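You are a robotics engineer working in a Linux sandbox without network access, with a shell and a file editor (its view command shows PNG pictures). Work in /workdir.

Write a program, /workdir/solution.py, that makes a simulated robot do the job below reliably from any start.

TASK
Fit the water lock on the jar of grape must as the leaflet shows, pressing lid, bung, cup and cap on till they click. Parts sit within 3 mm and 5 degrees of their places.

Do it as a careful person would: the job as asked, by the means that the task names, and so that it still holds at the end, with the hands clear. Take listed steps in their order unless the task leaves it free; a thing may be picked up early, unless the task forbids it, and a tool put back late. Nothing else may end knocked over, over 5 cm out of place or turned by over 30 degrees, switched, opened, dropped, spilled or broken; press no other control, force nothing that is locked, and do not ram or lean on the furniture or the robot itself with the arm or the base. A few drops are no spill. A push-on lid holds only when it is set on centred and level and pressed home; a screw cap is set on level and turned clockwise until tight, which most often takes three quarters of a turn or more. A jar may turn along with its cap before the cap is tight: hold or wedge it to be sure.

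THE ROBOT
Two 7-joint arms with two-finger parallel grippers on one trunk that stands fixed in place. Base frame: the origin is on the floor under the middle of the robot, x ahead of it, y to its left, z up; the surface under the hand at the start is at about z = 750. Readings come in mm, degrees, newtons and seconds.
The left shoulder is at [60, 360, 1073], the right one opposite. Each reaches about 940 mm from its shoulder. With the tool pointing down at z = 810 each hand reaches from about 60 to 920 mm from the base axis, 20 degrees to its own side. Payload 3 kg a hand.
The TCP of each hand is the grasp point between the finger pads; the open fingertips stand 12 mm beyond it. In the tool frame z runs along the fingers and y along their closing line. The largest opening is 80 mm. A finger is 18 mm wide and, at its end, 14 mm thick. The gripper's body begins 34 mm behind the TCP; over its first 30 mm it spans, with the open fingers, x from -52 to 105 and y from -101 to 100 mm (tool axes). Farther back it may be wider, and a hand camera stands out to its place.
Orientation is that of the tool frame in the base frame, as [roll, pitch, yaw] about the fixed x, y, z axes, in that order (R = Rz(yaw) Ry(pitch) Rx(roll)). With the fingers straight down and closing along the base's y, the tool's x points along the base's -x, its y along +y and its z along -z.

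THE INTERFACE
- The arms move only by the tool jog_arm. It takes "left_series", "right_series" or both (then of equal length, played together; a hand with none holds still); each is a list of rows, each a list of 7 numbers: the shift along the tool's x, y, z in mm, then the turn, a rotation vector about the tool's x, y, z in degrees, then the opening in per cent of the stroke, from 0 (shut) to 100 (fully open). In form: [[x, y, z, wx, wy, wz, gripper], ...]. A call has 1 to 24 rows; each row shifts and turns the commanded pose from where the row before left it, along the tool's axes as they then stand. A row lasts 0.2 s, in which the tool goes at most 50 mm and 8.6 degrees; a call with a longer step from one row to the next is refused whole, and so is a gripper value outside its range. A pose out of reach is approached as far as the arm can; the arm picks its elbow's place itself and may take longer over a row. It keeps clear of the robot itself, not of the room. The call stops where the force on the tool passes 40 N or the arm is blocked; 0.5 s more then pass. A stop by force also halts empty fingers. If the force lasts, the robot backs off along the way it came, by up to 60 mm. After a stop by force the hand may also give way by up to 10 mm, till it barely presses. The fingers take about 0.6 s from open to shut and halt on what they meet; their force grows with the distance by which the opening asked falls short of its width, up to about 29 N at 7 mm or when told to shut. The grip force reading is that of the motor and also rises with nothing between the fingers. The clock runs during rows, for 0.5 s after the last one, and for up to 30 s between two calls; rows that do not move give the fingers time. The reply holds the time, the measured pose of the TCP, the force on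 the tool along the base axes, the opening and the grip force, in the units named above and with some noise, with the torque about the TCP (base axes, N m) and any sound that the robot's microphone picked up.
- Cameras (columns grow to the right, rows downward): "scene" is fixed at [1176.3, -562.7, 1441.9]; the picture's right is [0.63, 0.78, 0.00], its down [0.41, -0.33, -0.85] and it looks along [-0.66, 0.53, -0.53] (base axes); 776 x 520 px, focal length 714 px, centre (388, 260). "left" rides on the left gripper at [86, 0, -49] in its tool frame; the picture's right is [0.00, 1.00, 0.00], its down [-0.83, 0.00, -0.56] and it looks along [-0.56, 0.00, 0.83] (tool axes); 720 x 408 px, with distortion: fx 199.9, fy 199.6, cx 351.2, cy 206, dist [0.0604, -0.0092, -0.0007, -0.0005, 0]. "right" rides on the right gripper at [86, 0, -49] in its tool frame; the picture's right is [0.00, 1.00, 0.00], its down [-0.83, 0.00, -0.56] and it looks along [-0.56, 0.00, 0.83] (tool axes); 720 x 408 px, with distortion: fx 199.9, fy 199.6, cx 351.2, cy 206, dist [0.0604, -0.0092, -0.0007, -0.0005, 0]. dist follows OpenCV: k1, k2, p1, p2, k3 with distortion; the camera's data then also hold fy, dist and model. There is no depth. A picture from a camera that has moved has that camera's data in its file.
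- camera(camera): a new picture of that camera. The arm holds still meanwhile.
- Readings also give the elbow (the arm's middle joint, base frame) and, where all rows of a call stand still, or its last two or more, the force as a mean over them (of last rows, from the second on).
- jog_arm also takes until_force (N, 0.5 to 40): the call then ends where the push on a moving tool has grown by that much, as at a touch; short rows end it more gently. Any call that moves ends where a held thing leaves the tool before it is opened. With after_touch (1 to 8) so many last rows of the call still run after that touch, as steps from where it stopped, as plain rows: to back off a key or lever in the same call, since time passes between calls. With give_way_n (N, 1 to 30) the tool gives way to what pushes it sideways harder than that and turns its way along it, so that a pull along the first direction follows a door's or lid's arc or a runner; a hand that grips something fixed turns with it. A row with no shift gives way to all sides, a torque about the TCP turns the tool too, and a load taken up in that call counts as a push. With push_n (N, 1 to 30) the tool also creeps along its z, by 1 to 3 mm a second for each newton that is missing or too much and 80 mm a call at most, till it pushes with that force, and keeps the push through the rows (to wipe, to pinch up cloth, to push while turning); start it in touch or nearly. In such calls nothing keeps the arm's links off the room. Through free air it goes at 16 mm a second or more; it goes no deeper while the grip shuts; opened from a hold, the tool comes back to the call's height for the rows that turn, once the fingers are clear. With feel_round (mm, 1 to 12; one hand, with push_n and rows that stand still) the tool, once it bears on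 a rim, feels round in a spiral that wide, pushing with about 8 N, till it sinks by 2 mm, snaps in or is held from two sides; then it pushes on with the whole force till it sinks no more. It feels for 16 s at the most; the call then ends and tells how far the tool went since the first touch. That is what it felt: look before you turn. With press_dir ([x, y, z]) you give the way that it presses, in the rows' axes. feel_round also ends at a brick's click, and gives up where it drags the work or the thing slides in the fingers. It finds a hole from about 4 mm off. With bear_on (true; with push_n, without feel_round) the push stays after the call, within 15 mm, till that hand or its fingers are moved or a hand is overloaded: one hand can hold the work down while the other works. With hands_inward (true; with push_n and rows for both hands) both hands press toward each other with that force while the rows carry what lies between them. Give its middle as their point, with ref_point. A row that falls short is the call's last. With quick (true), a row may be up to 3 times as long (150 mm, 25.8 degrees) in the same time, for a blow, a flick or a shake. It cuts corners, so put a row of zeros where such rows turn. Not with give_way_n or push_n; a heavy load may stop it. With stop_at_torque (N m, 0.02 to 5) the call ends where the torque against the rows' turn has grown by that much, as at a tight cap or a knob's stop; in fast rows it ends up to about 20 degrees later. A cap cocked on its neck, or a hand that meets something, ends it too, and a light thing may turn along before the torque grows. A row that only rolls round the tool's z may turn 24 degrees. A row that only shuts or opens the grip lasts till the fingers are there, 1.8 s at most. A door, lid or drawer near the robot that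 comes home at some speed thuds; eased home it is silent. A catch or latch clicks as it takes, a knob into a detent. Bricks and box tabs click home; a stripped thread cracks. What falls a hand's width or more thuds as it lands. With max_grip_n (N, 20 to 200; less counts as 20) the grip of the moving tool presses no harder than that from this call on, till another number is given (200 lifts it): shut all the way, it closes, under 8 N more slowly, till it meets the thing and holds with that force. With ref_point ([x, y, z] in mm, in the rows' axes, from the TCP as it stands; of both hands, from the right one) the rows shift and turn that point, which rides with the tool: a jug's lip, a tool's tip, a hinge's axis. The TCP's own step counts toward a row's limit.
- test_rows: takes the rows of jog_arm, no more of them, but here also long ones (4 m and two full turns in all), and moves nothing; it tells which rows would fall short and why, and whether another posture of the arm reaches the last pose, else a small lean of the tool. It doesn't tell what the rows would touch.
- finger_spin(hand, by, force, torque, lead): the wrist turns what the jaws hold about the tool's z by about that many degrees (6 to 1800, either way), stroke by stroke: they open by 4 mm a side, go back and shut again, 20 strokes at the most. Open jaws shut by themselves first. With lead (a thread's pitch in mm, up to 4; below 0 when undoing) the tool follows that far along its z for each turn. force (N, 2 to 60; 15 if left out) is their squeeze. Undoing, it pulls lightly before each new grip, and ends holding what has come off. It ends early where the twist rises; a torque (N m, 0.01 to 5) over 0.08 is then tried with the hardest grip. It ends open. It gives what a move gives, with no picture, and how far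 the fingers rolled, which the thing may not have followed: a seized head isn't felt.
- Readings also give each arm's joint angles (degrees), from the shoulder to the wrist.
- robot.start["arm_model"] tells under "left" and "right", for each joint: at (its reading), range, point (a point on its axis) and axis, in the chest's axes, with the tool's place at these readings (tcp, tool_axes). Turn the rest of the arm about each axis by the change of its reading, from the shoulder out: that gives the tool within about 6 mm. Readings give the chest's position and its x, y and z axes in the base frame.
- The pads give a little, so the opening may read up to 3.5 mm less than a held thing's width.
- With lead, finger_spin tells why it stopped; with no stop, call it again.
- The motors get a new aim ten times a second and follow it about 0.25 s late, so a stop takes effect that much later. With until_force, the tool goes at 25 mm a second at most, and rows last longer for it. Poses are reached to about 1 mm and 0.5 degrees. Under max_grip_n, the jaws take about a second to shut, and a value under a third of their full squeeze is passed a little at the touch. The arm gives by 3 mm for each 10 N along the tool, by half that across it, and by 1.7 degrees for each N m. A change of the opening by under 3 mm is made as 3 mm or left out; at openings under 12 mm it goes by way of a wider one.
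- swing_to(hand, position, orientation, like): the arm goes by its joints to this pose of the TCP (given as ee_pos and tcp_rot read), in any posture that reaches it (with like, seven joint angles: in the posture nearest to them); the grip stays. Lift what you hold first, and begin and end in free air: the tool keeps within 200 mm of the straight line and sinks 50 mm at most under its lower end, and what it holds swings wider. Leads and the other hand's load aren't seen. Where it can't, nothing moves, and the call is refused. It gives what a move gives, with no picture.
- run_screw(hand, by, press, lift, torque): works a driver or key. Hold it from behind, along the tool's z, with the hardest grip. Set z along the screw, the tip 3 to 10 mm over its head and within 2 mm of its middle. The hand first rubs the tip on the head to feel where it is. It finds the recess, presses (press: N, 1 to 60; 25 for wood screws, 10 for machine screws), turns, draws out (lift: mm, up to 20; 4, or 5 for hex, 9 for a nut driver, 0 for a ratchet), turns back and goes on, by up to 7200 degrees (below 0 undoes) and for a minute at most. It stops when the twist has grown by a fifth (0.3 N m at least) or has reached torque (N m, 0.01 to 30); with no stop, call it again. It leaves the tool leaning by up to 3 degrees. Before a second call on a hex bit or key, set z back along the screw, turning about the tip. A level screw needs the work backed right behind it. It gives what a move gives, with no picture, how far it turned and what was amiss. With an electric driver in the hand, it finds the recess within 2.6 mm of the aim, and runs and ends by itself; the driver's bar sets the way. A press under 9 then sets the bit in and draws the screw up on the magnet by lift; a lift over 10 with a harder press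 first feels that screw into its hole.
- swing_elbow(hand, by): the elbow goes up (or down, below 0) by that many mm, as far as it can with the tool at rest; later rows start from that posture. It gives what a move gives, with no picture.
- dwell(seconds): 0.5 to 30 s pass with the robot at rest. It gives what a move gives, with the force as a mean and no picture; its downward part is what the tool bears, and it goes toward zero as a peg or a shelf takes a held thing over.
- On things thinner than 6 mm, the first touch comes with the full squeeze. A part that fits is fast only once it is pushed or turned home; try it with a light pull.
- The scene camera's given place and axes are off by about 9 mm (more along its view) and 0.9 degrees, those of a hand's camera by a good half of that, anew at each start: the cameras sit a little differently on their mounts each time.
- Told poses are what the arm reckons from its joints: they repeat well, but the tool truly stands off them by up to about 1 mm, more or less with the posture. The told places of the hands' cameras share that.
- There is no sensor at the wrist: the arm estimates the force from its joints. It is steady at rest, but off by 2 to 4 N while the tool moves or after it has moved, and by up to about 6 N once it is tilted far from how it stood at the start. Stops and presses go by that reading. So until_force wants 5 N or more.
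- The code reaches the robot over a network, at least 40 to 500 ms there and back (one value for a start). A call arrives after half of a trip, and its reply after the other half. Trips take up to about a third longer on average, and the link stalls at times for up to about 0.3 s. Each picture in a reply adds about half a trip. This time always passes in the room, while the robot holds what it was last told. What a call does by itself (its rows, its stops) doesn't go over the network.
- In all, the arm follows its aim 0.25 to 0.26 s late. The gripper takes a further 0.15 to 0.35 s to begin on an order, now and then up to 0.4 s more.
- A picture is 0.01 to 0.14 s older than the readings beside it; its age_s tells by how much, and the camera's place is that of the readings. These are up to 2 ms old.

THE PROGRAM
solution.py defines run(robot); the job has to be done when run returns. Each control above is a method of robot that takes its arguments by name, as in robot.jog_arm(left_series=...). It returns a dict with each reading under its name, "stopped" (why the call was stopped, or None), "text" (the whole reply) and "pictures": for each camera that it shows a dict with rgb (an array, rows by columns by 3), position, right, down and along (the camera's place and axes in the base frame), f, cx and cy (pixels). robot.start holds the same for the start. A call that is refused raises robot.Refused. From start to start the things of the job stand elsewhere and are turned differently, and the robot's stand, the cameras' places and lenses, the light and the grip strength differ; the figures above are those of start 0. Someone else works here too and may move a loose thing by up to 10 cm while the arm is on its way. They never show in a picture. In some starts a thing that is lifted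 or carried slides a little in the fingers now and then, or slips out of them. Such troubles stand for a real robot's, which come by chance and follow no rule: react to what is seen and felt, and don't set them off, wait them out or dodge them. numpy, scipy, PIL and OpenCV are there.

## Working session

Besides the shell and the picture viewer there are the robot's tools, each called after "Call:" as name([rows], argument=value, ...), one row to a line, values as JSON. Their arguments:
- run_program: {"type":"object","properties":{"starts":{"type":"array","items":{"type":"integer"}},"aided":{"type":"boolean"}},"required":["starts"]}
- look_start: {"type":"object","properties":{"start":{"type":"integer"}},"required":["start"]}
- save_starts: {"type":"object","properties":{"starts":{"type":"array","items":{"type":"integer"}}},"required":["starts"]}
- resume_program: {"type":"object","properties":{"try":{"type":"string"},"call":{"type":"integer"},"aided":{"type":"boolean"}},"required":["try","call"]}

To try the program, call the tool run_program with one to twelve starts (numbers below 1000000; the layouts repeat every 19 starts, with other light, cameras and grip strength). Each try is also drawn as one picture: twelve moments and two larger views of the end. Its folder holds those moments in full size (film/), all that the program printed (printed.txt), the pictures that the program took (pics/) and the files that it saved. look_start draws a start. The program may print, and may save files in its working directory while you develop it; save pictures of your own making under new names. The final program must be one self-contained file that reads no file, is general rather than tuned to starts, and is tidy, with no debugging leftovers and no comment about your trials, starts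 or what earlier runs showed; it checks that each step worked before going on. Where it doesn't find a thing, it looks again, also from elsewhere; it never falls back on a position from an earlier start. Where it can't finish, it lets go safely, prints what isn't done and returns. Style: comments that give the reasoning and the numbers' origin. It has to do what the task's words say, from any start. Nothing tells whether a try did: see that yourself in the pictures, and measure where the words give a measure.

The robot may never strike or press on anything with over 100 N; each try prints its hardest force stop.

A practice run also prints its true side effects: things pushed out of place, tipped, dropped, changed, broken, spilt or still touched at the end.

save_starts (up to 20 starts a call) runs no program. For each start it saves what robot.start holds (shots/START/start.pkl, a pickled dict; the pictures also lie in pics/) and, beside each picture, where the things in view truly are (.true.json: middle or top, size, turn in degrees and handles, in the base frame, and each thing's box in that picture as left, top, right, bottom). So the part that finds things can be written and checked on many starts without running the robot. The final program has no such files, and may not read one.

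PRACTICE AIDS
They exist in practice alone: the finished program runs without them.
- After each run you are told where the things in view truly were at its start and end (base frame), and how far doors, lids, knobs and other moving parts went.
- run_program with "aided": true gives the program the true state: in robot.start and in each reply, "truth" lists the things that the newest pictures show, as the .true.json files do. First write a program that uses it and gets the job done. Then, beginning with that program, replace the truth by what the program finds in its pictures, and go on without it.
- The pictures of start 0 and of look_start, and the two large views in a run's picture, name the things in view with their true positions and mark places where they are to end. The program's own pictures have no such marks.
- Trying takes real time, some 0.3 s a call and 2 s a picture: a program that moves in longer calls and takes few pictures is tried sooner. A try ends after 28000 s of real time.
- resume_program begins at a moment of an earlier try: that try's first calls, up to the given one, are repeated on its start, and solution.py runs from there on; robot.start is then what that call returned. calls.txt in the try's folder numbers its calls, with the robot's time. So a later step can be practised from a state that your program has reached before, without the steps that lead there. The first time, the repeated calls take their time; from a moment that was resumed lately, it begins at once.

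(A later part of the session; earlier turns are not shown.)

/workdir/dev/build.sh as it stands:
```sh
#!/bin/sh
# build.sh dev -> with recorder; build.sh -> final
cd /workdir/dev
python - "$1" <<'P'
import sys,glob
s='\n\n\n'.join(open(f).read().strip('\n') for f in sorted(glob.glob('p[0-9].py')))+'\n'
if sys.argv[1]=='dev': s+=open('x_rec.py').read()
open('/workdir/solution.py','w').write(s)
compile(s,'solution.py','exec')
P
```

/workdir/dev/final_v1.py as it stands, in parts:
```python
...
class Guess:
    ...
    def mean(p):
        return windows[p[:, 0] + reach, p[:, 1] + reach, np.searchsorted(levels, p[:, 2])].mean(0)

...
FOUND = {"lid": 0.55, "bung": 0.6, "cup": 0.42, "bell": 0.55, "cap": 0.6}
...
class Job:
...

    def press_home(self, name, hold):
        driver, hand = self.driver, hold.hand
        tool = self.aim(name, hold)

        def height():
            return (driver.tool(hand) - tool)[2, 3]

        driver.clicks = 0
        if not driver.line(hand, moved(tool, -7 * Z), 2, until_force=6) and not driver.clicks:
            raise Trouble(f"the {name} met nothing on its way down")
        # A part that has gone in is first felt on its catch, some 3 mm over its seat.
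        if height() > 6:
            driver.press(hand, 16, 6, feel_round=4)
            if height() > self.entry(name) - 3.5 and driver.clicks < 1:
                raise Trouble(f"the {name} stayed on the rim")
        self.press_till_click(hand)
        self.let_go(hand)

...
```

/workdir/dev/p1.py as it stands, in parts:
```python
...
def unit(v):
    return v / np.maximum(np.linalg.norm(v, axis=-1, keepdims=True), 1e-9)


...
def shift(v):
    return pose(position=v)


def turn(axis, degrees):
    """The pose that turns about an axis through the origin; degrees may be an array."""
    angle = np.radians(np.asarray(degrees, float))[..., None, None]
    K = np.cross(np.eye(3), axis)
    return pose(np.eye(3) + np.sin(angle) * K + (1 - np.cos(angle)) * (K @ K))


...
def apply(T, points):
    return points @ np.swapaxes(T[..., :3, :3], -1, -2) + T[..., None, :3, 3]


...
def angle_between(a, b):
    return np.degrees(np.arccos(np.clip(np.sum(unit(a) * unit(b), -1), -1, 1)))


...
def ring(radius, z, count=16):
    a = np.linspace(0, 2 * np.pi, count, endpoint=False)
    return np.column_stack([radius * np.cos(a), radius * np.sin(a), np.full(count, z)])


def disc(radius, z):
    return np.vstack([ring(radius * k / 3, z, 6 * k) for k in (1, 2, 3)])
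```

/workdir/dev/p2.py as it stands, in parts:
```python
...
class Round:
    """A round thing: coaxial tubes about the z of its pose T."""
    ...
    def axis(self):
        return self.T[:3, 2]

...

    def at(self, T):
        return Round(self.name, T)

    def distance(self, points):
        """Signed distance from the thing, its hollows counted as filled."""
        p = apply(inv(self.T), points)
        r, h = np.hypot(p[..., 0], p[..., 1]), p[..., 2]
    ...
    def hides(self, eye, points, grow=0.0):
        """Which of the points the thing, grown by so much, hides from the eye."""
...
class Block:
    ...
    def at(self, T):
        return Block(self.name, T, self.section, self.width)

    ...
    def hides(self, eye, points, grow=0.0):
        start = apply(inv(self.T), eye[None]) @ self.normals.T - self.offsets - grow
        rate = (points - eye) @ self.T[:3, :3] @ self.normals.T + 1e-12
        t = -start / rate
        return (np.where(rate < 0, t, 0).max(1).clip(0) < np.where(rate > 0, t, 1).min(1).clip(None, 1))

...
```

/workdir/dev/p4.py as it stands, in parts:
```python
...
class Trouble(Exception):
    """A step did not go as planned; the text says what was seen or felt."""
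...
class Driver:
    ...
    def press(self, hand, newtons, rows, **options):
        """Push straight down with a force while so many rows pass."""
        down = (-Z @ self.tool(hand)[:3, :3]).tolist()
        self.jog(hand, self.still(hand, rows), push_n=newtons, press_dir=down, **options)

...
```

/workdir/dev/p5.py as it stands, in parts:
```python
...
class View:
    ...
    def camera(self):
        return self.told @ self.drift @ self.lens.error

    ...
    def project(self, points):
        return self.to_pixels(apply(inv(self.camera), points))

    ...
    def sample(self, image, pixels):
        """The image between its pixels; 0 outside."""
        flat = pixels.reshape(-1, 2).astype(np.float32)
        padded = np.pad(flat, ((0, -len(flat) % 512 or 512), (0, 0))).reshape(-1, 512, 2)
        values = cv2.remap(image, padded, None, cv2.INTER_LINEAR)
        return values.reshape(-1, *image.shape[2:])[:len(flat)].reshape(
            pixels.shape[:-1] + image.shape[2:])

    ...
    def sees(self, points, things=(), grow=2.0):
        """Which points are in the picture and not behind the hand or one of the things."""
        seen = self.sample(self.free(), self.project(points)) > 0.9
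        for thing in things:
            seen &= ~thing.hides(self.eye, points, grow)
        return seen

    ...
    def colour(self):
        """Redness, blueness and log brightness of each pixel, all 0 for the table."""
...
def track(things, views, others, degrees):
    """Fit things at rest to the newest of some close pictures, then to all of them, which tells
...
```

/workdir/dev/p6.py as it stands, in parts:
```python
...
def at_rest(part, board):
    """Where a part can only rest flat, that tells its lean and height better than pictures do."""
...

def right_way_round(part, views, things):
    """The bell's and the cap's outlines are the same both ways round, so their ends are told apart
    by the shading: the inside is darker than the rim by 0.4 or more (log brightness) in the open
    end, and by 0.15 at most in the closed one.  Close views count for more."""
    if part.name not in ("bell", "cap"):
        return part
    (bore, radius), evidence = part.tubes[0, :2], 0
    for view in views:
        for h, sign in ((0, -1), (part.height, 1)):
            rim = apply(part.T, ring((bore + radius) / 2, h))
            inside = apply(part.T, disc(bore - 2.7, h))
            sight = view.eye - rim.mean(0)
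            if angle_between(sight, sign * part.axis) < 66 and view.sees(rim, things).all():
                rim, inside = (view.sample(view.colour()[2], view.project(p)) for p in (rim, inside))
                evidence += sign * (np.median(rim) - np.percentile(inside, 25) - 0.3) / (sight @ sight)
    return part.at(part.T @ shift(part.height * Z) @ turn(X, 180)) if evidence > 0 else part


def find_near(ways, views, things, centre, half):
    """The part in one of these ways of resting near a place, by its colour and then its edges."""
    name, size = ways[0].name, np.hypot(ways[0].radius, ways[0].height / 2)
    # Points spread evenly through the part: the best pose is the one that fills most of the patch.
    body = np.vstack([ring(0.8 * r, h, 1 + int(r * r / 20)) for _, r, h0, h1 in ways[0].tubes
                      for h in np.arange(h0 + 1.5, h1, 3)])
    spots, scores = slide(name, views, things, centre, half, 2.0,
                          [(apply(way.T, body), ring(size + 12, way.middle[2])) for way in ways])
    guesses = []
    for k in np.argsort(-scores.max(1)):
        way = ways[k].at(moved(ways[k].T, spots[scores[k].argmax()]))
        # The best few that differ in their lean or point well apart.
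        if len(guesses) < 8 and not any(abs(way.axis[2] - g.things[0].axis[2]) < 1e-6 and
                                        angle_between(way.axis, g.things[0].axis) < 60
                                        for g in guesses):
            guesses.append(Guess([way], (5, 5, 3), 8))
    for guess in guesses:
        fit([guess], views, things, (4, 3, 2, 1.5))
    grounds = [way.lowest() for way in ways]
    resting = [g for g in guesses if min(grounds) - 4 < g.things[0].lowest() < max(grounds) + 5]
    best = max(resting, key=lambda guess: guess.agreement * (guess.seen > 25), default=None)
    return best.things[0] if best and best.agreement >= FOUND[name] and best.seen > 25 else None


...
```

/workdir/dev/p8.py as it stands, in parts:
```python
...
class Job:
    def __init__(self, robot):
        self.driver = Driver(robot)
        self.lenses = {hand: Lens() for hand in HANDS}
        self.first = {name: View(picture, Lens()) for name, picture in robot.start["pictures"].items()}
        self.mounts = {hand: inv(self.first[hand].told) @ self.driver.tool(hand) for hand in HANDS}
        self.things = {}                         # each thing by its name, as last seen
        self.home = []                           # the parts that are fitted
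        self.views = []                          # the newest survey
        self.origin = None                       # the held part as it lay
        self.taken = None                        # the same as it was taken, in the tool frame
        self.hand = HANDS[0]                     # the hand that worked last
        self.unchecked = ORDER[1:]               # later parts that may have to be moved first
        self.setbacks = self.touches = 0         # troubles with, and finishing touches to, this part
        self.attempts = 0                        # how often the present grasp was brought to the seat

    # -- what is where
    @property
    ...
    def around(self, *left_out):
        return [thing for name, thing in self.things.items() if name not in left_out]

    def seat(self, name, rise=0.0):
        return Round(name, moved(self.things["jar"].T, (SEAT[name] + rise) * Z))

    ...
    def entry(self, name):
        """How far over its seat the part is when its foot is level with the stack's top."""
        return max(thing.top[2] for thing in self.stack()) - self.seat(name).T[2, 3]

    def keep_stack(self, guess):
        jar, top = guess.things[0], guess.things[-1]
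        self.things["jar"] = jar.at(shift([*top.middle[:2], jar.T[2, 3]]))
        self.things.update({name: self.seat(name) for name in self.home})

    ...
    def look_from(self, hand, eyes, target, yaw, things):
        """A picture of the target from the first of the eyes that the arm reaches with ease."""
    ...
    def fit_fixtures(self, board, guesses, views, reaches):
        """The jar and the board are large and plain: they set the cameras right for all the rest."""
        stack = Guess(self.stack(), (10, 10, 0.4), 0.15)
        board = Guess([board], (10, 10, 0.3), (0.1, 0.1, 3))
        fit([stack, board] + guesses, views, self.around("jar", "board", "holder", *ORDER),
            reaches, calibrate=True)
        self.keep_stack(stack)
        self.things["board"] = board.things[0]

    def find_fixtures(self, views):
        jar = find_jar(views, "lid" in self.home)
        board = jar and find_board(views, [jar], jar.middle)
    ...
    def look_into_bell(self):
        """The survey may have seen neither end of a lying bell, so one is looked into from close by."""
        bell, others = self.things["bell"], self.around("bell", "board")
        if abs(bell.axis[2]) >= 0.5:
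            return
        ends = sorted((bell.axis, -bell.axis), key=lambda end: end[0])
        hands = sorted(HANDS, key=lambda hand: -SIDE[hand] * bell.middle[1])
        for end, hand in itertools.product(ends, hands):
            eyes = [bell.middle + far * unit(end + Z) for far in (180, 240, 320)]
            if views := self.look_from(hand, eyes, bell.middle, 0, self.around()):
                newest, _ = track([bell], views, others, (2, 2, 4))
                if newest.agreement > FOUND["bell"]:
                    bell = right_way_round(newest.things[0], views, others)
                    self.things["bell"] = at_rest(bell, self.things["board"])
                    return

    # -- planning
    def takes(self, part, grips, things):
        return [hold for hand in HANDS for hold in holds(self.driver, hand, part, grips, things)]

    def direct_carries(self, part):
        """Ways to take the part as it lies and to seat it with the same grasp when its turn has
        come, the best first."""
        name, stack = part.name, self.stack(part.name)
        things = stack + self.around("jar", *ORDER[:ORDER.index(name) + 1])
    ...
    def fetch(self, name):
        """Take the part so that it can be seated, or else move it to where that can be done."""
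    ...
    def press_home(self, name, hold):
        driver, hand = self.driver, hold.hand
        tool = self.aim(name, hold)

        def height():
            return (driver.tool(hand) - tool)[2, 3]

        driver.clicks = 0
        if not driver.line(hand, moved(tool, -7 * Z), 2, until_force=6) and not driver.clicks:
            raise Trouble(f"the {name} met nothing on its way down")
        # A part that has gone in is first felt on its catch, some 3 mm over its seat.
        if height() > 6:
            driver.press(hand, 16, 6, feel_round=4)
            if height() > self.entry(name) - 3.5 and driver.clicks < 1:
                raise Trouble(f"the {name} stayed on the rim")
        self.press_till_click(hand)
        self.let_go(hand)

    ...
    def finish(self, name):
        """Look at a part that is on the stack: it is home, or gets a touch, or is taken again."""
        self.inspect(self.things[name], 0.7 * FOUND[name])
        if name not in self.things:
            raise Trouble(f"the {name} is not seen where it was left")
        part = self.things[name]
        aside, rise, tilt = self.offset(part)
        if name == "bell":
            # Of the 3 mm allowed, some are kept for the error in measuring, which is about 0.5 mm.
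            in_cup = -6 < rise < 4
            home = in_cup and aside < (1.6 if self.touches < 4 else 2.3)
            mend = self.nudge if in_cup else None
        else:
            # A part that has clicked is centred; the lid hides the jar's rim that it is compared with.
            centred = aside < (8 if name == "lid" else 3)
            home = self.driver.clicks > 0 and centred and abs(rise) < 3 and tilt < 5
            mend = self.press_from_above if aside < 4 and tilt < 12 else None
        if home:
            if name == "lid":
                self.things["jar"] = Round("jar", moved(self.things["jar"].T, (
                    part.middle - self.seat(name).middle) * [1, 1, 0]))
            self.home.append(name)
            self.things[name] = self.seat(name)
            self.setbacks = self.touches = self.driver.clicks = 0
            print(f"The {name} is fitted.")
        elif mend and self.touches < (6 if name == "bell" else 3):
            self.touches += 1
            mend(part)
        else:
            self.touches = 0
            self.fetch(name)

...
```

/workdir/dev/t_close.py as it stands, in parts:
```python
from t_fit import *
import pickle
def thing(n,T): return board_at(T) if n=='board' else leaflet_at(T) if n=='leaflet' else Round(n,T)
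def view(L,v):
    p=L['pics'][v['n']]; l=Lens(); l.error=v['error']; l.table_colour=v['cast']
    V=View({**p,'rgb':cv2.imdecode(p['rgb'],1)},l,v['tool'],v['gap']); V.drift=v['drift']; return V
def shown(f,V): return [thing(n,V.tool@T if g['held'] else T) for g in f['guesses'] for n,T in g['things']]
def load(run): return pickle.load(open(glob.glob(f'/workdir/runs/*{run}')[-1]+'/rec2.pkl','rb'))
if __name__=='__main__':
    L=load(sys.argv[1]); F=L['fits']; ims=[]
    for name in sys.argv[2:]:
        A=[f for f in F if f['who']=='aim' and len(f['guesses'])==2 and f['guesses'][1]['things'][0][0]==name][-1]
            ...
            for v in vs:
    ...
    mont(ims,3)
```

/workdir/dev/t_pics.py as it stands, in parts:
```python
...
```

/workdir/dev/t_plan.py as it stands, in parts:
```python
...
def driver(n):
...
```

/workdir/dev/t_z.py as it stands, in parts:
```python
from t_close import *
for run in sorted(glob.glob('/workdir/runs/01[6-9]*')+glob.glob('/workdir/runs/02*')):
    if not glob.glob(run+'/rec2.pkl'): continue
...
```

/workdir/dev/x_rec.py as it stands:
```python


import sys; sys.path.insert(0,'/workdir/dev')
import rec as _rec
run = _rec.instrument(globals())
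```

```bash
cd /workdir; cat > solution.py <<'E'
import numpy as np
from scipy.spatial.transform import Rotation
def run(robot):
    d=robot.start
    def show(tag,d): print(tag,[l for l in d["text"].splitlines() if "heard" in l or "stopped" in l or "went" in l or l.startswith("right_ee") or l.startswith("right_wrist")])
    def truth():
        r=robot.camera(camera="scene"); print([(t["name"][-4:], t["centre"], t.get("tilt")) for t in r.get("truth") or []][:5])
    show('start',d); truth()
    down=(-np.eye(3)[2]@Rotation.from_euler("xyz",d["right_tcp_rot"],degrees=True).as_matrix()).tolist()
    for n in (16,24,30,30):
        show(n,robot.jog_arm(right_series=[[0,0,0,0,0,0,0]]*8,push_n=n,press_dir=down)); truth()
E
```

```text
(no output)
```

Call:
resume_program(try="025_start213", call=303, aided=true)

```text
start 213: the program ran to its end; ended at 458 s after 9 calls; force stops 0; side effects: lock cup is still touched; picture: runs/028_start213/film.png
truly, at the start (base frame, mm): water lock bell middle [798.0, -201.0, 761.0], turned -90.0 degrees; collared lid middle [585.0, -270.0, 772.0], turned 90.0 degrees; rubber bung middle [716.0, -184.0, 771.0], turned -29.0 degrees; water lock cup middle [607.0, 31.0, 779.0], turned 154.0 degrees; vented cap middle [768.0, -66.0, 765.0], turned 26.0 degrees; water lock leaflet middle [365.0, -387.0, 883.0], turned 87.0 degrees; jar of grape must middle [620.0, -125.0, 840.0], turned 90.0 degrees; wine board middle [640.0, -125.0, 768.0], turned 90.0 degrees
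truly, at the end (base frame, mm): water lock bell middle [720.0, -300.0, 778.0], turned 1.0 degrees; collared lid middle [620.0, -125.0, 928.0], turned 72.0 degrees; rubber bung middle [620.0, -125.0, 941.0], turned -133.0 degrees; water lock cup middle [620.0, -125.0, 969.0], turned -37.0 degrees; vented cap middle [768.0, -66.0, 765.0], turned 26.0 degrees; jar of grape must middle [620.0, -125.0, 840.0], turned 90.0 degrees; wine board middle [640.0, -125.0, 768.0], turned 90.0 degrees; water lock leaflet middle [365.0, -387.0, 883.0], turned 87.0 degrees
start ['right_ee_pos: [621.2, -126.9, 1008.3]', 'right_wrist_force: [1.6, 2.5, 8.7]', 'the right tool went since the first touch: [-0.1, -0.4, -0.2]']
[('bell', [720.0, -300.0, 778.0], 180), (' lid', [620.0, -125.0, 928.0], 0), ('bung', [620.0, -125.0, 941.0], 0), (' cup', [619.0, -125.0, 970.0], 1), (' cap', [768.0, -66.0, 765.0], 0)]
16 ['right_ee_pos: [621.5, -126.9, 1007.9]', 'right_wrist_force: [-0.7, -0.2, 16.4]']
[('bell', [720.0, -300.0, 778.0], 180), (' lid', [620.0, -125.0, 928.0], 0), ('bung', [620.0, -125.0, 941.0], 0), (' cup', [620.0, -125.0, 970.0], 1), (' cap', [768.0, -66.0, 765.0], 0)]
24 ['right_ee_pos: [621.5, -126.6, 1007.0]', 'right_wrist_force: [-0.8, 0.8, 24.8]', 'heard: snap']
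[('bell', [720.0, -300.0, 778.0], 180), (' lid', [620.0, -125.0, 928.0], 0), ('bung', [620.0, -125.0, 941.0], 0), (' cup', [620.0, -125.0, 969.0], 1), (' cap', [768.0, -66.0, 765.0], 0)]
30 ['right_ee_pos: [621.6, -126.6, 1006.9]', 'right_wrist_force: [-2.1, 0.3, 28.8]']
[('bell', [720.0, -300.0, 778.0], 180), (' lid', [620.0, -125.0, 928.0], 0), ('bung', [620.0, -125.0, 941.0], 0), (' cup', [620.0, -125.0, 969.0], 1), (' cap', [768.0, -66.0, 765.0], 0)]
30 ['right_ee_pos: [621.7, -126.6, 1006.9]', 'right_wrist_force: [-2.1, 0.1, 29.1]']
[('bell', [720.0, -300.0, 778.0], 180), (' lid', [620.0, -125.0, 928.0], 0), ('bung', [620.0, -125.0, 941.0], 0), (' cup', [620.0, -125.0, 969.0], 1), (' cap', [768.0, -66.0, 765.0], 0)]
```

Call:
resume_program(try="025_start213", call=500, aided=true)

```text
start 213: the program ran to its end; ended at 734 s after 9 calls; force stops 0; side effects: lock cap is still touched; picture: runs/029_start213/film.png
truly, at the start (base frame, mm): water lock bell middle [798.0, -201.0, 761.0], turned -90.0 degrees; collared lid middle [585.0, -270.0, 772.0], turned 90.0 degrees; rubber bung middle [716.0, -184.0, 771.0], turned -29.0 degrees; water lock cup middle [607.0, 31.0, 779.0], turned 154.0 degrees; vented cap middle [768.0, -66.0, 765.0], turned 26.0 degrees; water lock leaflet middle [365.0, -387.0, 883.0], turned 87.0 degrees; jar of grape must middle [620.0, -125.0, 840.0], turned 90.0 degrees; wine board middle [640.0, -125.0, 768.0], turned 90.0 degrees
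truly, at the end (base frame, mm): water lock bell middle [622.0, -125.0, 978.0], turned -132.0 degrees; collared lid middle [621.0, -125.0, 928.0], turned 72.0 degrees; rubber bung middle [622.0, -124.0, 941.0], turned -132.0 degrees; water lock cup middle [622.0, -124.0, 969.0], turned -36.0 degrees; vented cap middle [622.0, -124.0, 1005.0], turned -95.0 degrees; jar of grape must middle [621.0, -125.0, 840.0], turned 90.0 degrees; wine board middle [640.0, -125.0, 768.0], turned 90.0 degrees; water lock leaflet middle [365.0, -387.0, 883.0], turned 87.0 degrees
start ['right_ee_pos: [620.9, -124.6, 1022.3]', 'right_wrist_force: [0.4, 0.8, 2.4]', "stopped in row 5 (right hand): the force on the tool changed by as much as was asked; the commanded pose now lies on the row's line, as far along as the tool got"]
[('bell', [621.0, -126.0, 979.0], 0), (' lid', [620.0, -125.0, 928.0], 0), ('bung', [620.0, -125.0, 941.0], 0), (' cup', [620.0, -125.0, 969.0], 0), (' cap', [621.0, -125.0, 1014.0], 3)]
16 ['right_ee_pos: [621.1, -124.3, 1013.8]', 'right_wrist_force: [-3.9, 0.7, 12.8]', 'heard: snap']
[('bell', [621.0, -125.0, 979.0], 0), (' lid', [621.0, -125.0, 928.0], 0), ('bung', [621.0, -125.0, 941.0], 0), (' cup', [621.0, -125.0, 969.0], 0), (' cap', [621.0, -125.0, 1006.0], 1)]
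24 ['right_ee_pos: [621.5, -124.0, 1013.4]', 'right_wrist_force: [-5.9, -0.5, 24.6]']
[('bell', [622.0, -125.0, 978.0], 0), (' lid', [621.0, -125.0, 928.0], 0), ('bung', [621.0, -125.0, 941.0], 0), (' cup', [621.0, -124.0, 969.0], 0), (' cap', [621.0, -124.0, 1006.0], 0)]
30 ['right_ee_pos: [621.5, -124.3, 1013.1]', 'right_wrist_force: [-6.8, -1.3, 28.9]']
[('bell', [622.0, -125.0, 978.0], 0), (' lid', [621.0, -125.0, 928.0], 0), ('bung', [621.0, -124.0, 941.0], 0), (' cup', [621.0, -124.0, 969.0], 0), (' cap', [622.0, -124.0, 1005.0], 0)]
30 ['right_ee_pos: [621.8, -124.2, 1013.0]', 'right_wrist_force: [-6.7, -0.7, 31.7]']
[('bell', [622.0, -125.0, 978.0], 0), (' lid', [621.0, -125.0, 928.0], 0), ('bung', [622.0, -124.0, 941.0], 0), (' cup', [622.0, -124.0, 969.0], 0), (' cap', [622.0, -124.0, 1005.0], 0)]
```

```bash
cd /workdir; cat > solution.py <<'E'
import numpy as np
from scipy.spatial.transform import Rotation
def run(robot):
    d=robot.start
    def show(tag,d):
        print(tag,d["right_ee_pos"],d["right_wrist_force"],[l[:40] for l in d["text"].splitlines() if "heard" in l or "stopped" in l or "went" in l])
        r=robot.camera(camera="scene"); print('   ',[(t["name"][-4:], t["centre"], t.get("tilt")) for t in r.get("truth") or []][:5])
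    show('start',d)
    down=(-np.eye(3)[2]@Rotation.from_euler("xyz",d["right_tcp_rot"],degrees=True).as_matrix())
    show('up',robot.jog_arm(right_series=[[*(-4*down),0,0,0,0]]*6,until_force=12))
    show('down',robot.jog_arm(right_series=[[*(2*down),0,0,0,0]]*14,until_force=6))
    for n in (10,16,24,30):
        show(n,robot.jog_arm(right_series=[[0,0,0,0,0,0,0]]*8,push_n=n,press_dir=down.tolist()))
    show('up',robot.jog_arm(right_series=[[*(-2*down),0,0,0,0]]*8,until_force=25))
E
```

```text
(no output)
```

Call:
resume_program(try="025_start213", call=504, aided=true)

```text
start 213: the program ran to its end; ended at 760 s after 15 calls; force stops 0; side effects: lock cap is still touched; picture: runs/030_start213/film.png
truly, at the start (base frame, mm): water lock bell middle [798.0, -201.0, 761.0], turned -90.0 degrees; collared lid middle [585.0, -270.0, 772.0], turned 90.0 degrees; rubber bung middle [716.0, -184.0, 771.0], turned -29.0 degrees; water lock cup middle [607.0, 31.0, 779.0], turned 154.0 degrees; vented cap middle [768.0, -66.0, 765.0], turned 26.0 degrees; water lock leaflet middle [365.0, -387.0, 883.0], turned 87.0 degrees; jar of grape must middle [620.0, -125.0, 840.0], turned 90.0 degrees; wine board middle [640.0, -125.0, 768.0], turned 90.0 degrees
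truly, at the end (base frame, mm): water lock bell middle [621.0, -123.0, 979.0], turned -131.0 degrees; collared lid middle [620.0, -124.0, 928.0], turned 73.0 degrees; rubber bung middle [620.0, -123.0, 941.0], turned -131.0 degrees; water lock cup middle [621.0, -123.0, 969.0], turned -35.0 degrees; vented cap middle [621.0, -122.0, 1006.0], turned -96.0 degrees; jar of grape must middle [620.0, -124.0, 840.0], turned 91.0 degrees; wine board middle [640.0, -125.0, 768.0], turned 90.0 degrees; water lock leaflet middle [365.0, -387.0, 883.0], turned 87.0 degrees
start [621.6, -122.1, 1013.7] [-2.9, -4.1, 28.8] []
    [('bell', [622.0, -123.0, 979.0], 2), (' lid', [620.0, -125.0, 928.0], 0), ('bung', [621.0, -124.0, 941.0], 2), (' cup', [621.0, -123.0, 969.0], 2), (' cap', [622.0, -122.0, 1006.0], 2)]
up [621.1, -121.8, 1015.1] [1.2, -0.3, 5.6] ['stopped in row 2 (right hand): the force']
    [('bell', [621.0, -124.0, 980.0], 3), (' lid', [620.0, -125.0, 928.0], 0), ('bung', [620.0, -124.0, 943.0], 3), (' cup', [621.0, -123.0, 971.0], 3), (' cap', [621.0, -122.0, 1007.0], 3)]
down [620.9, -121.9, 1015.2] [2.6, -0.4, 3.8] ['stopped in row 4 (right hand): the force']
    [('bell', [621.0, -124.0, 980.0], 2), (' lid', [620.0, -125.0, 928.0], 0), ('bung', [620.0, -124.0, 943.0], 2), (' cup', [620.0, -123.0, 971.0], 2), (' cap', [621.0, -122.0, 1007.0], 2)]
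10 [620.4, -122.0, 1014.7] [2.1, -0.5, 9.2] []
    [('bell', [621.0, -124.0, 980.0], 2), (' lid', [620.0, -124.0, 928.0], 0), ('bung', [620.0, -124.0, 942.0], 2), (' cup', [620.0, -123.0, 970.0], 2), (' cap', [621.0, -122.0, 1007.0], 2)]
16 [620.5, -121.8, 1014.3] [0.4, -1.9, 16.5] []
    [('bell', [621.0, -123.0, 979.0], 2), (' lid', [620.0, -124.0, 928.0], 0), ('bung', [620.0, -124.0, 942.0], 2), (' cup', [620.0, -123.0, 970.0], 2), (' cap', [621.0, -122.0, 1006.0], 2)]
24 [620.8, -121.5, 1013.6] [-1.7, -2.4, 23.2] []
    [('bell', [621.0, -123.0, 979.0], 2), (' lid', [620.0, -124.0, 928.0], 0), ('bung', [620.0, -124.0, 941.0], 2), (' cup', [621.0, -123.0, 969.0], 2), (' cap', [621.0, -122.0, 1006.0], 2)]
30 [621.2, -122.2, 1012.3] [-3.1, -6.4, 29.4] []
    [('bell', [621.0, -123.0, 978.0], 1), (' lid', [620.0, -124.0, 928.0], 0), ('bung', [620.0, -123.0, 941.0], 1), (' cup', [621.0, -123.0, 969.0], 1), (' cap', [621.0, -122.0, 1006.0], 1)]
up [621.3, -122.2, 1012.6] [1.1, -1.7, 6.2] ['stopped in row 3 (right hand): the force']
    [('bell', [621.0, -123.0, 979.0], 1), (' lid', [620.0, -124.0, 928.0], 0), ('bung', [620.0, -123.0, 941.0], 1), (' cup', [621.0, -123.0, 969.0], 1), (' cap', [621.0, -122.0, 1006.0], 1)]
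```

```bash
cd /workdir/dev; cp final_v1.py ../solution.py; cat > t_feel.py <<'E'
from t_close import *
E=[]
for run in sorted(glob.glob('/workdir/runs/01[6-9]*')+glob.glob('/workdir/runs/02*')):
    if not glob.glob(run+'/rec2.pkl'): continue
    L=pickle.load(open(run+'/rec2.pkl','rb')); log=L['log']
    for e in L['events']:
        if e['m']=='press_home':
            for i in range(e['i0'],e['i1']):
                n,kw,_,d=log[i]
                if 'feel_round' in kw:
                    h=e['args'][1][0]; p=log[i-1][3]
                    went=[l.split(':')[1] for l in d['text'].splitlines() if 'went since' in l]
                    print(run[-12:],e['args'][0],'dur %.1f'%(d['time_s']-p['time_s']),'dz %.1f'%(d[h+'_ee_pos'][2]-p[h+'_ee_pos'][2]),'F0',p[h+'_wrist_force'][2],went,'stop' if d['stopped'] else 'TIMEOUT')
    ins=[x for x in L['events'] if x['m']=='inspect' and x['args'][0]=='bell' and 'bell' in x['things']]
    for x in ins:
        m=x['things']['bell'][:2,3]-x['things']['jar'][:2,3]; t=np.subtract(x['truth']['bell']['centre'],x['truth']['cup']['centre'])[:2]
        T=L['events'][-1]['truth']; f=np.subtract(T['bell']['centre'],T['cup']['centre'])[:2]
        if np.abs(t).max()<8: E.append([*m,*t,*(f if x is ins[-1] else [np.nan]*2)])
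E=np.array(E); print(len(E),'meas-true',(E[:,:2]-E[:,2:4]).mean(0),(E[:,:2]-E[:,2:4]).std(0),np.sort(np.linalg.norm(E[:,:2]-E[:,2:4],axis=1))[-6:].round(1))
print('drift',np.nanstd(E[:,4:]-E[:,2:4],0)); print('meas',np.sort(np.linalg.norm(E[:,:2],axis=1)).round(1))
E
python t_feel.py
```

```text
/016_start69 cup dur 4.2 dz -23.8 F0 1.6 [' [1.2, 0.1, -23.8]'] stop
/016_start70 bung dur 18.6 dz -10.0 F0 -1.7 [' [0.6, 0.1, -0.2]'] TIMEOUT
/016_start70 cap dur 17.4 dz -3.9 F0 1.7 [' [0.6, -2.6, -3.7]'] TIMEOUT
/016_start70 cap dur 6.2 dz -5.9 F0 -0.1 [' [0.9, 0.7, -5.1]'] stop
/016_start70 cap dur 3.5 dz -8.1 F0 -1.7 [' [0.4, -0.4, -1.7]'] stop
/016_start71 cap dur 3.1 dz -8.9 F0 2.8 [' [-0.5, -0.1, -8.4]'] stop
/016_start72 cup dur 3.6 dz -23.6 F0 5.0 [' [-0.5, 0.0, -23.3]'] stop
/016_start73 bung dur 3.6 dz -10.1 F0 0.0 [' [0.3, 0.0, -9.8]'] stop
/016_start73 cup dur 4.4 dz -23.9 F0 -1.1 [' [-1.9, -0.1, -23.6]'] stop
/016_start86 bung dur 2.7 dz -9.5 F0 -0.9 [' [0.7, 0.1, -9.6]'] stop
/016_start86 cup dur 20.0 dz -22.1 F0 -0.5 [' [-0.3, -0.2, 0.0]'] TIMEOUT
/016_start86 cap dur 3.0 dz -10.1 F0 0.2 [' [0.4, 0.8, -9.9]'] stop
/017_start76 bung dur 2.5 dz -10.3 F0 1.3 [' [0.3, 0.0, -9.4]'] stop
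/017_start76 cup dur 4.3 dz -25.5 F0 -0.8 [' [0.7, 1.9, -25.4]'] stop
/017_start77 bung dur 3.5 dz -10.1 F0 0.6 [' [1.1, -0.2, -10.1]'] stop
/017_start92 cup dur 3.9 dz -22.6 F0 0.5 [' [-0.3, 0.1, -22.2]'] stop
/017_start93 lid dur 17.8 dz -5.4 F0 -1.0 [' [0.0, 0.4, 0.1]'] TIMEOUT
/017_start93 bung dur 4.3 dz -12.1 F0 1.4 [' [-1.5, 1.5, -11.7]'] stop
/017_start93 cup dur 4.6 dz -23.8 F0 -0.2 [' [-1.2, -0.7, -23.7]'] stop
018_start100 bung dur 3.6 dz -10.1 F0 -0.3 [' [0.8, -0.9, -9.9]'] stop
018_start100 cup dur 19.1 dz -22.3 F0 1.0 [' [0.2, 0.0, -0.1]'] TIMEOUT
018_start101 bung dur 5.8 dz -12.1 F0 0.9 [' [-2.4, 0.4, -11.7]'] stop
018_start101 cup dur 6.3 dz -24.5 F0 0.1 [' [-2.2, 0.7, -24.4]'] stop
018_start101 cap dur 3.2 dz -11.6 F0 2.2 [' [2.0, 0.0, -11.2]'] stop
018_start102 lid dur 3.1 dz -7.7 F0 -0.8 [' [-0.8, 0.6, -7.2]'] stop
018_start102 bung dur 4.4 dz -10.2 F0 0.6 [' [-0.9, -0.8, -10.1]'] stop
018_start102 cup dur 4.8 dz -26.7 F0 0.7 [' [-0.1, -3.3, -26.5]'] stop
018_start102 cap dur 3.7 dz -9.6 F0 1.8 [' [-0.4, -1.1, -9.4]'] stop
018_start103 cup dur 3.4 dz -22.5 F0 2.7 [' [0.2, 0.6, -22.2]'] stop
018_start103 cap dur 17.7 dz -8.3 F0 2.1 [' [0.3, -0.3, -0.7]'] TIMEOUT
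018_start105 bung dur 3.2 dz -9.8 F0 1.3 [' [0.5, 0.6, -10.0]'] stop
018_start105 cup dur 3.3 dz -23.7 F0 -1.1 [' [1.5, 0.6, -23.4]'] stop
018_start107 cup dur 4.0 dz -22.6 F0 3.3 [' [-0.3, 0.7, -22.2]'] stop
018_start108 bung dur 3.9 dz -11.0 F0 0.8 [' [1.2, -0.6, -11.0]'] stop
018_start109 bung dur 3.6 dz -10.3 F0 2.3 [' [-0.7, 0.0, -10.1]'] stop
018_start110 bung dur 4.7 dz -11.2 F0 1.1 [' [-1.5, 0.0, -10.6]'] stop
018_start110 cup dur 10.1 dz -25.9 F0 1.2 [' [-3.9, -2.8, -25.9]'] stop
019_start104 cup dur 4.1 dz -23.9 F0 1.7 [' [1.3, -0.1, -23.8]'] stop
019_start104 cap dur 17.3 dz -0.3 F0 1.1 [' [0.4, -0.4, -0.2]'] TIMEOUT
019_start104 cap dur 17.2 dz -0.3 F0 0.6 [' [0.9, 0.1, -0.2]'] TIMEOUT
019_start104 cap dur 17.2 dz -0.4 F0 0.0 [' [0.5, 0.0, -0.3]'] TIMEOUT
019_start104 cap dur 17.2 dz -0.2 F0 1.6 [' [0.3, 0.0, -0.1]'] TIMEOUT
019_start104 cap dur 17.2 dz -0.2 F0 0.2 [' [0.4, 0.0, -0.2]'] TIMEOUT
022_start117 bung dur 4.0 dz -10.4 F0 -1.6 [' [0.3, -1.1, -10.1]'] stop
022_start117 cap dur 17.1 dz -9.6 F0 1.3 [' [1.0, 0.6, -1.4]'] stop
022_start119 bung dur 3.8 dz -10.5 F0 2.3 [' [1.1, 0.4, -10.2]'] stop
023_start121 bung dur 4.8 dz -10.9 F0 0.9 [' [-1.0, 1.1, -10.7]'] stop
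023_start121 cup dur 19.1 dz -21.8 F0 3.8 [' [0.1, 0.5, 0.0]'] TIMEOUT
023_start122 bung dur 3.0 dz -10.0 F0 0.4 [' [0.8, -0.4, -9.7]'] stop
023_start122 cup dur 3.2 dz -23.5 F0 0.9 [' [-0.1, -0.3, -23.2]'] stop
023_start122 cap dur 6.5 dz -8.7 F0 0.0 [' [0.4, -0.1, -0.9]'] stop
023_start123 lid dur 3.2 dz -9.1 F0 0.6 [' [-0.7, 1.1, -8.5]'] stop
023_start123 bung dur 5.9 dz -12.0 F0 2.0 [' [-2.8, -0.5, -11.9]'] stop
023_start123 cup dur 5.2 dz -23.9 F0 -1.7 [' [-0.2, -1.3, -23.3]'] stop
023_start123 cap dur 2.4 dz -9.0 F0 0.5 [' [-0.7, 0.5, -8.7]'] stop
42 meas-true [0.08141811 0.19813564] [0.53705435 0.62833602] [1.2 1.3 1.3 1.3 1.8 2.2]
drift [1.06587742 0.5870899 ]
meas [0.1 0.3 0.4 0.5 0.5 0.6 0.7 0.8 0.8 0.8 0.9 0.9 1.  1.1 1.1 1.2 1.2 1.2
 1.2 1.3 1.4 1.6 1.6 1.7 1.7 1.7 1.8 1.8 1.9 1.9 2.3 2.8 2.9 2.9 3.  3.
 3.2 3.2 3.2 3.4 3.4 3.6]
```

```bash
cd /workdir/dev; python t_pics.py start213 "(780,-205,765)" 50 041 049 104 099 111 119 127 087; cp v.png v2.png; python - <<'E'
import cv2,numpy as np,glob
a=cv2.imread('/workdir/dev/v2.png')
t=[cv2.resize(cv2.imread(glob.glob(f'/workdir/runs/025_start213/pics/{n}_*.png')[0]),(640,363)) for n in ('111','134')]
cv2.imwrite('/workdir/dev/v.png',np.vstack([a,np.hstack(t)]))
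E
```

```text
Traceback (most recent call last):
  File "/workdir/dev/t_pics.py", line 5, in <module>
    f=glob.glob(f'{run}/pics/{int(n):03d}_*.png')[0]
      ~~~~~~~~~~~~~~~~~~~~~~~~~~~~~~~~~~~~~~~~~~~^^^
IndexError: list index out of range
```

View /workdir/dev/v.png

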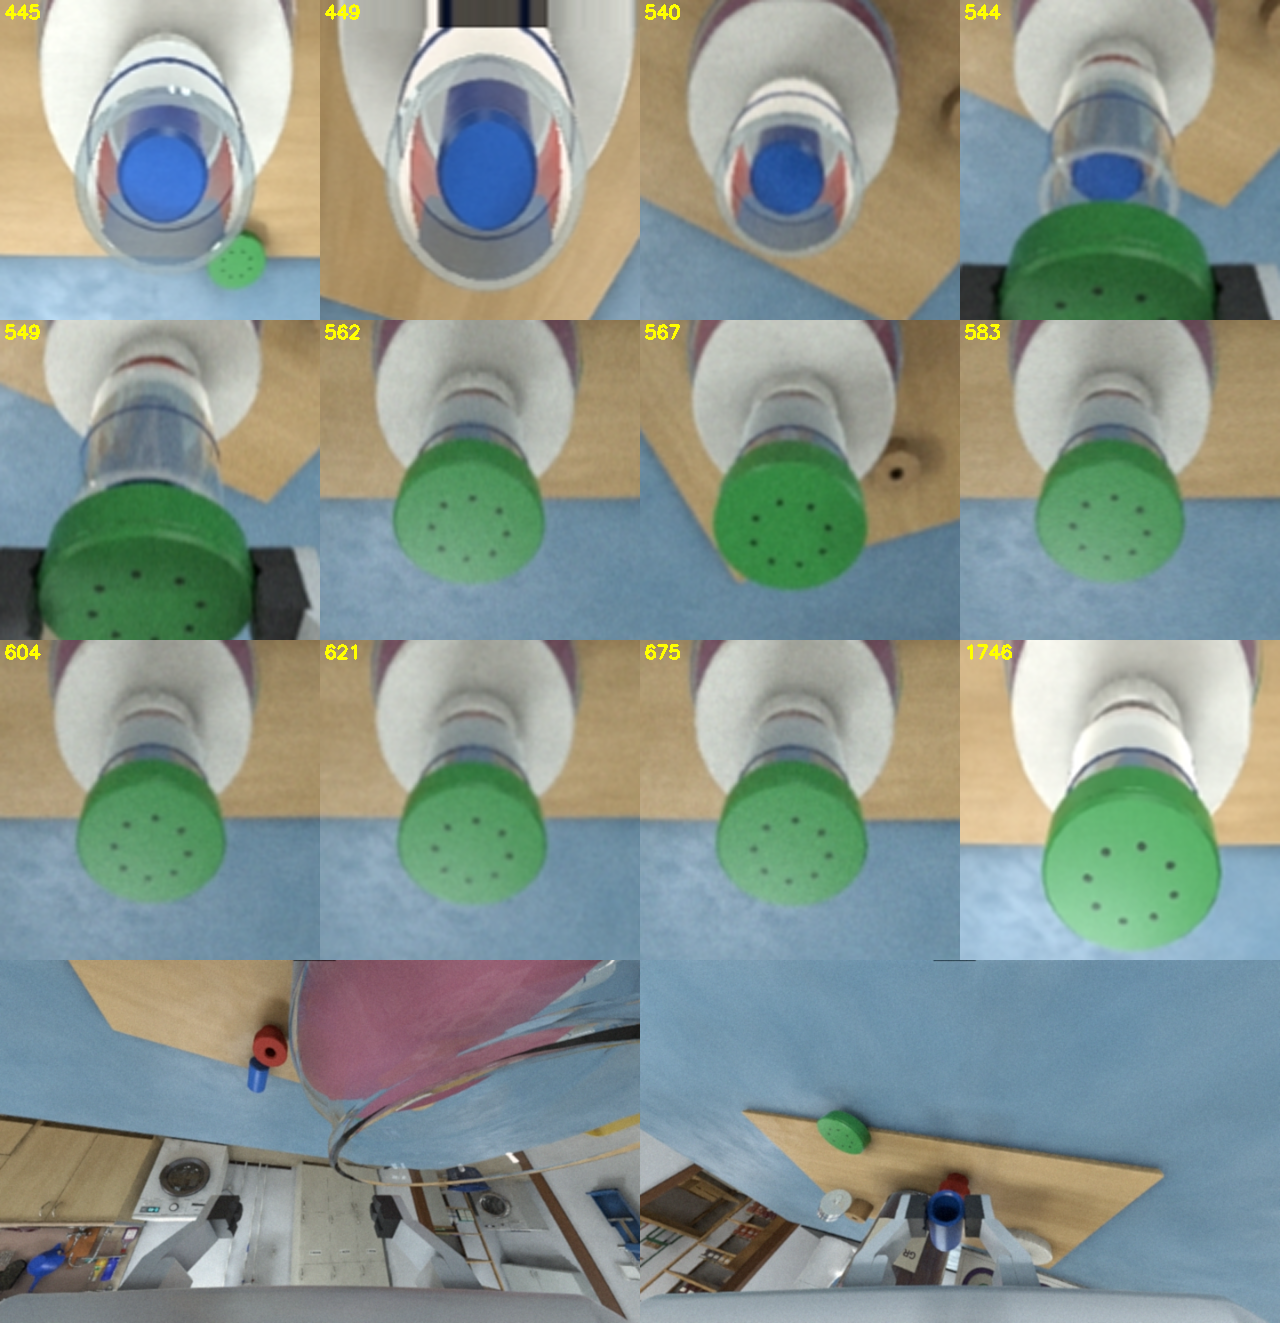

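```bash
cd /workdir/dev; python - <<'E'
def edit(p,*pairs):
    p='/workdir/dev/'+p; s=open(p).read()
    for a,b in pairs:
        assert s.count(a)==1,(p,a,s.count(a))
        s=s.replace(a,b)
    open(p,'w').write(s)
s=open('p6.py').read()
old=s[s.index('def right_way_round'):s.index('def find_near')]
new='''def end_for_end(part, views, things):
    """Above 0 if the part is the other way round than posed, below 0 if not; 0 if no end is seen.

    The bell's and the cap's outlines are the same both ways round, so their ends are told apart
    by the shading: the inside is darker than the rim by 0.4 or more (log brightness) in the open
    end, and by 0.15 at most in the closed one.  Close views count for more."""
    (bore, radius), evidence = part.tubes[0, :2], 0
    for view in views if part.name in ("bell", "cap") else []:
        for h, sign in ((0, -1), (part.height, 1)):
            rim = apply(part.T, ring((bore + radius) / 2, h))
            inside = apply(part.T, disc(bore - 2.7, h))
            sight = view.eye - rim.mean(0)
            if angle_between(sight, sign * part.axis) < 66 and view.sees(rim, things).all():
                rim, inside = (view.sample(view.colour()[2], view.project(p)) for p in (rim, inside))
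                evidence += sign * (np.median(rim) - np.percentile(inside, 25) - 0.3) / (sight @ sight)
    return evidence


def right_way_round(part, views, things):
    return part.flipped() if end_for_end(part, views, things) > 0 else part


'''
edit('p6.py',(old,new))
edit('p2.py',('''    def at(self, T):
        return Round(self.name, T)
''','''    def at(self, T):
        return Round(self.name, T)

    def flipped(self):
        return self.at(self.T @ shift(self.height * Z) @ turn(X, 180))
'''))
E
./build.sh; head -12 t_fit.py; cat > t_ev.py <<'E'
from t_close import *
import collections
R=collections.defaultdict(list)
for run in sorted(glob.glob('/workdir/runs/01[6-9]*')+glob.glob('/workdir/runs/02*')):
    if not glob.glob(run+'/rec2.pkl'): continue
    L=pickle.load(open(run+'/rec2.pkl','rb'))
    for f in L['fits']:
        g=f['guesses'][-1]; n,T=g['things'][-1]
        if n not in('bell','cap') or g['held']: continue
        if f['who']=='measure_loose/3' or (f['who']=='inspect' and g['agreement']>0.4):
            p=Round(n,T); oth=[thing(a,b) for a,b in f['others']]
            for v in (f['views'][-1:] if f['who']!='inspect' else f['views']):
                V=view(L,v); e=end_for_end(p,[V],oth)
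                d=min(np.sum((V.eye-p.top)**2),np.sum((V.eye-p.T[:3,3])**2))
                R[f['who'][:7],n,'lying' if abs(p.axis[2])<.5 else 'up' if p.axis[2]>0 else 'down'].append((round(float(e*d),2),run[-12:],f['truth'][n]['tilt']))
for k,v in R.items():
    nz=sorted(x for x in v if x[0]); print(k,len(v),'with evidence',len(nz),nz[:1],nz[-5:])
E
python t_ev.py
```

```text
from t_col import *
import time
def draw(v,things,focus,half=40,zoom=4,reach=2):
    c=v.project(focus.middle[None])[0]; 
    M=np.array([[zoom,0,zoom*(half-c[0])],[0,zoom,zoom*(half-c[1])]])
    im=cv2.warpAffine(v.rgb,M,(int(2*half*zoom),)*2,flags=cv2.INTER_CUBIC).clip(0,255).astype(np.uint8)
    for t in things:
        if t.name in('leaflet',) and t is not focus: continue
        P,n,f,w,o=match_edges(v,t,things,reach)
        if not len(P): continue
        for u,fi,wi in zip(v.project(P),f,w):
            cv2.circle(im,tuple((M@[*u,1]).round().astype(int)),1,(0,255,0) if wi>0.2 and abs(fi)<0.7 else (255,255,0) if wi>0.2 else (255,0,0),-1)
('measure', 'bell', 'up') 71 with evidence 51 [(-0.67, '018_start103', 0)] [(-0.14, '/016_start71', 0), (-0.13, '023_start123', 0), (-0.12, '018_start103', 0), (-0.09, '/016_start71', 0), (-0.06, '/016_start71', 0)]
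('inspect', 'bell', 'up') 84 with evidence 84 [(-0.48, '023_start120', 0)] [(-0.26, '019_start104', 0), (-0.25, '018_start105', 0), (-0.25, '022_start119', 0), (-0.24, '018_start110', 0), (-0.23, '019_start104', 0)]
('measure', 'cap', 'up') 112 with evidence 94 [(-0.44, '018_start110', 0)] [(0.64, '019_start104', 164), (0.68, '019_start104', 180), (0.76, '019_start104', 180), (0.85, '019_start104', 164), (1.28, '019_start104', 164)]
('inspect', 'cap', 'up') 56 with evidence 56 [(-0.3, '022_start117', 0)] [(-0.2, '023_start121', 0), (-0.19, '/017_start76', 0), (-0.19, '018_start103', 0), (-0.18, '/017_start76', 0), (-0.15, '/016_start69', 0)]
('measure', 'bell', 'lying') 40 with evidence 9 [(-1.3, '/017_start92', 90)] [(-0.36, '018_start111', 90), (-0.27, '/016_start73', 90), (-0.2, '018_start111', 90), (-0.17, '/016_start73', 90), (-0.12, '018_start111', 90)]
('measure', 'cap', 'down') 3 with evidence 3 [(-0.63, '022_start117', 180)] [(-0.63, '022_start117', 180), (-0.55, '022_start117', 180), (-0.54, '022_start117', 180)]
```

```bash
cd /workdir/dev; python - <<'E'
def edit(p,*pairs):
    p='/workdir/dev/'+p; s=open(p).read()
    for a,b in pairs:
        assert s.count(a)==1,(p,a,s.count(a))
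        s=s.replace(a,b)
    open(p,'w').write(s)
s=open('p8.py').read()
old=s[s.index('        for end, hand in itertools.product(ends, hands):'):s.index('    # -- planning')]
new='''        for end, hand in itertools.product(ends, hands):
            mouth = bell.middle + end * bell.height / 2
            eyes = [bell.middle + far * unit(end + up * Z) for up in (1, 1.5) for far in (180, 240, 320)]
            eyes = [eye for eye in eyes
                    if not any(thing.hides(eye, mouth[None], bell.radius + 2)[0] for thing in others)]
            if views := self.look_from(hand, eyes, bell.middle, 0, self.around()):
                newest, _ = track([bell], views, others, (2, 2, 4))
                if newest.agreement > FOUND["bell"] and end_for_end(newest.things[0], views, others):
                    bell = right_way_round(newest.things[0], views, others)
                    self.things["bell"] = at_rest(bell, self.things["board"])
                    return

'''
edit('p8.py',(old,new),
('''        # A part that has gone in is first felt on its catch, some 3 mm over its seat.
        if height() > 6:
            driver.press(hand, 16, 6, feel_round=4)
            if height() > self.entry(name) - 3.5 and driver.clicks < 1:
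''','''        # A part that has gone in is first felt on its catch, some 3 mm over its seat.  One that
        # only grazes the rim's bevel slides in under a plain push.  That is tried first, since
        # feeling round with a part that is already in would lever the stack apart.
        if height() > 6:
            driver.press(hand, 12, 8)
        if height() > max(6, self.entry(name) - 8) and driver.clicks < 1:
            driver.press(hand, 16, 6, feel_round=4)
            if height() > self.entry(name) - 3.5 and driver.clicks < 1:
'''),
('''            self.keep_stack(stack)
            self.things[name] = guess.things[0]
        elif part :=''','''            self.keep_stack(stack)
            part = guess.things[0]
            # The other parts click only the right way up; the bell's shading has to show it.
            self.things[name] = right_way_round(part, views, []) if name == "bell" else part
        elif part :='''),
('''            in_cup = -6 < rise < 4
''','''            in_cup = -6 < rise < 4 and tilt < 90
'''),
('''            self.setbacks = self.touches = self.driver.clicks = 0
''','''            self.setbacks = self.touches = self.retakes = self.driver.clicks = 0
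'''),
('''        else:
            self.touches = 0
            self.fetch(name)
''','''        elif self.retakes < 2:
            self.touches, self.retakes = 0, self.retakes + 1
            self.fetch(name)
        else:
            raise Trouble(f"the {name} is on the stack but does not go home")
'''),
('''        self.setbacks = self.touches = 0         # troubles with, and finishing touches to, this part
''','''        self.setbacks = 0                        # troubles with the part whose turn it is
        self.touches = self.retakes = 0          # how often it was touched up, or taken off again
'''))
E
sed -i 's/run=glob.glob(.\/workdir\/runs\/\*.+sys.argv\[1\])\[-1\]/run=sorted(glob.glob("\/workdir\/runs\/*"+sys.argv[1]))[0]/' t_pics.py; ./build.sh dev; awk 'length>104{print FNR": "length": "$0}' ../solution.py
```

```text
1527: 105:             eyes = [bell.middle + far * unit(end + up * Z) for up in (1, 1.5) for far in (180, 240, 320)]
```

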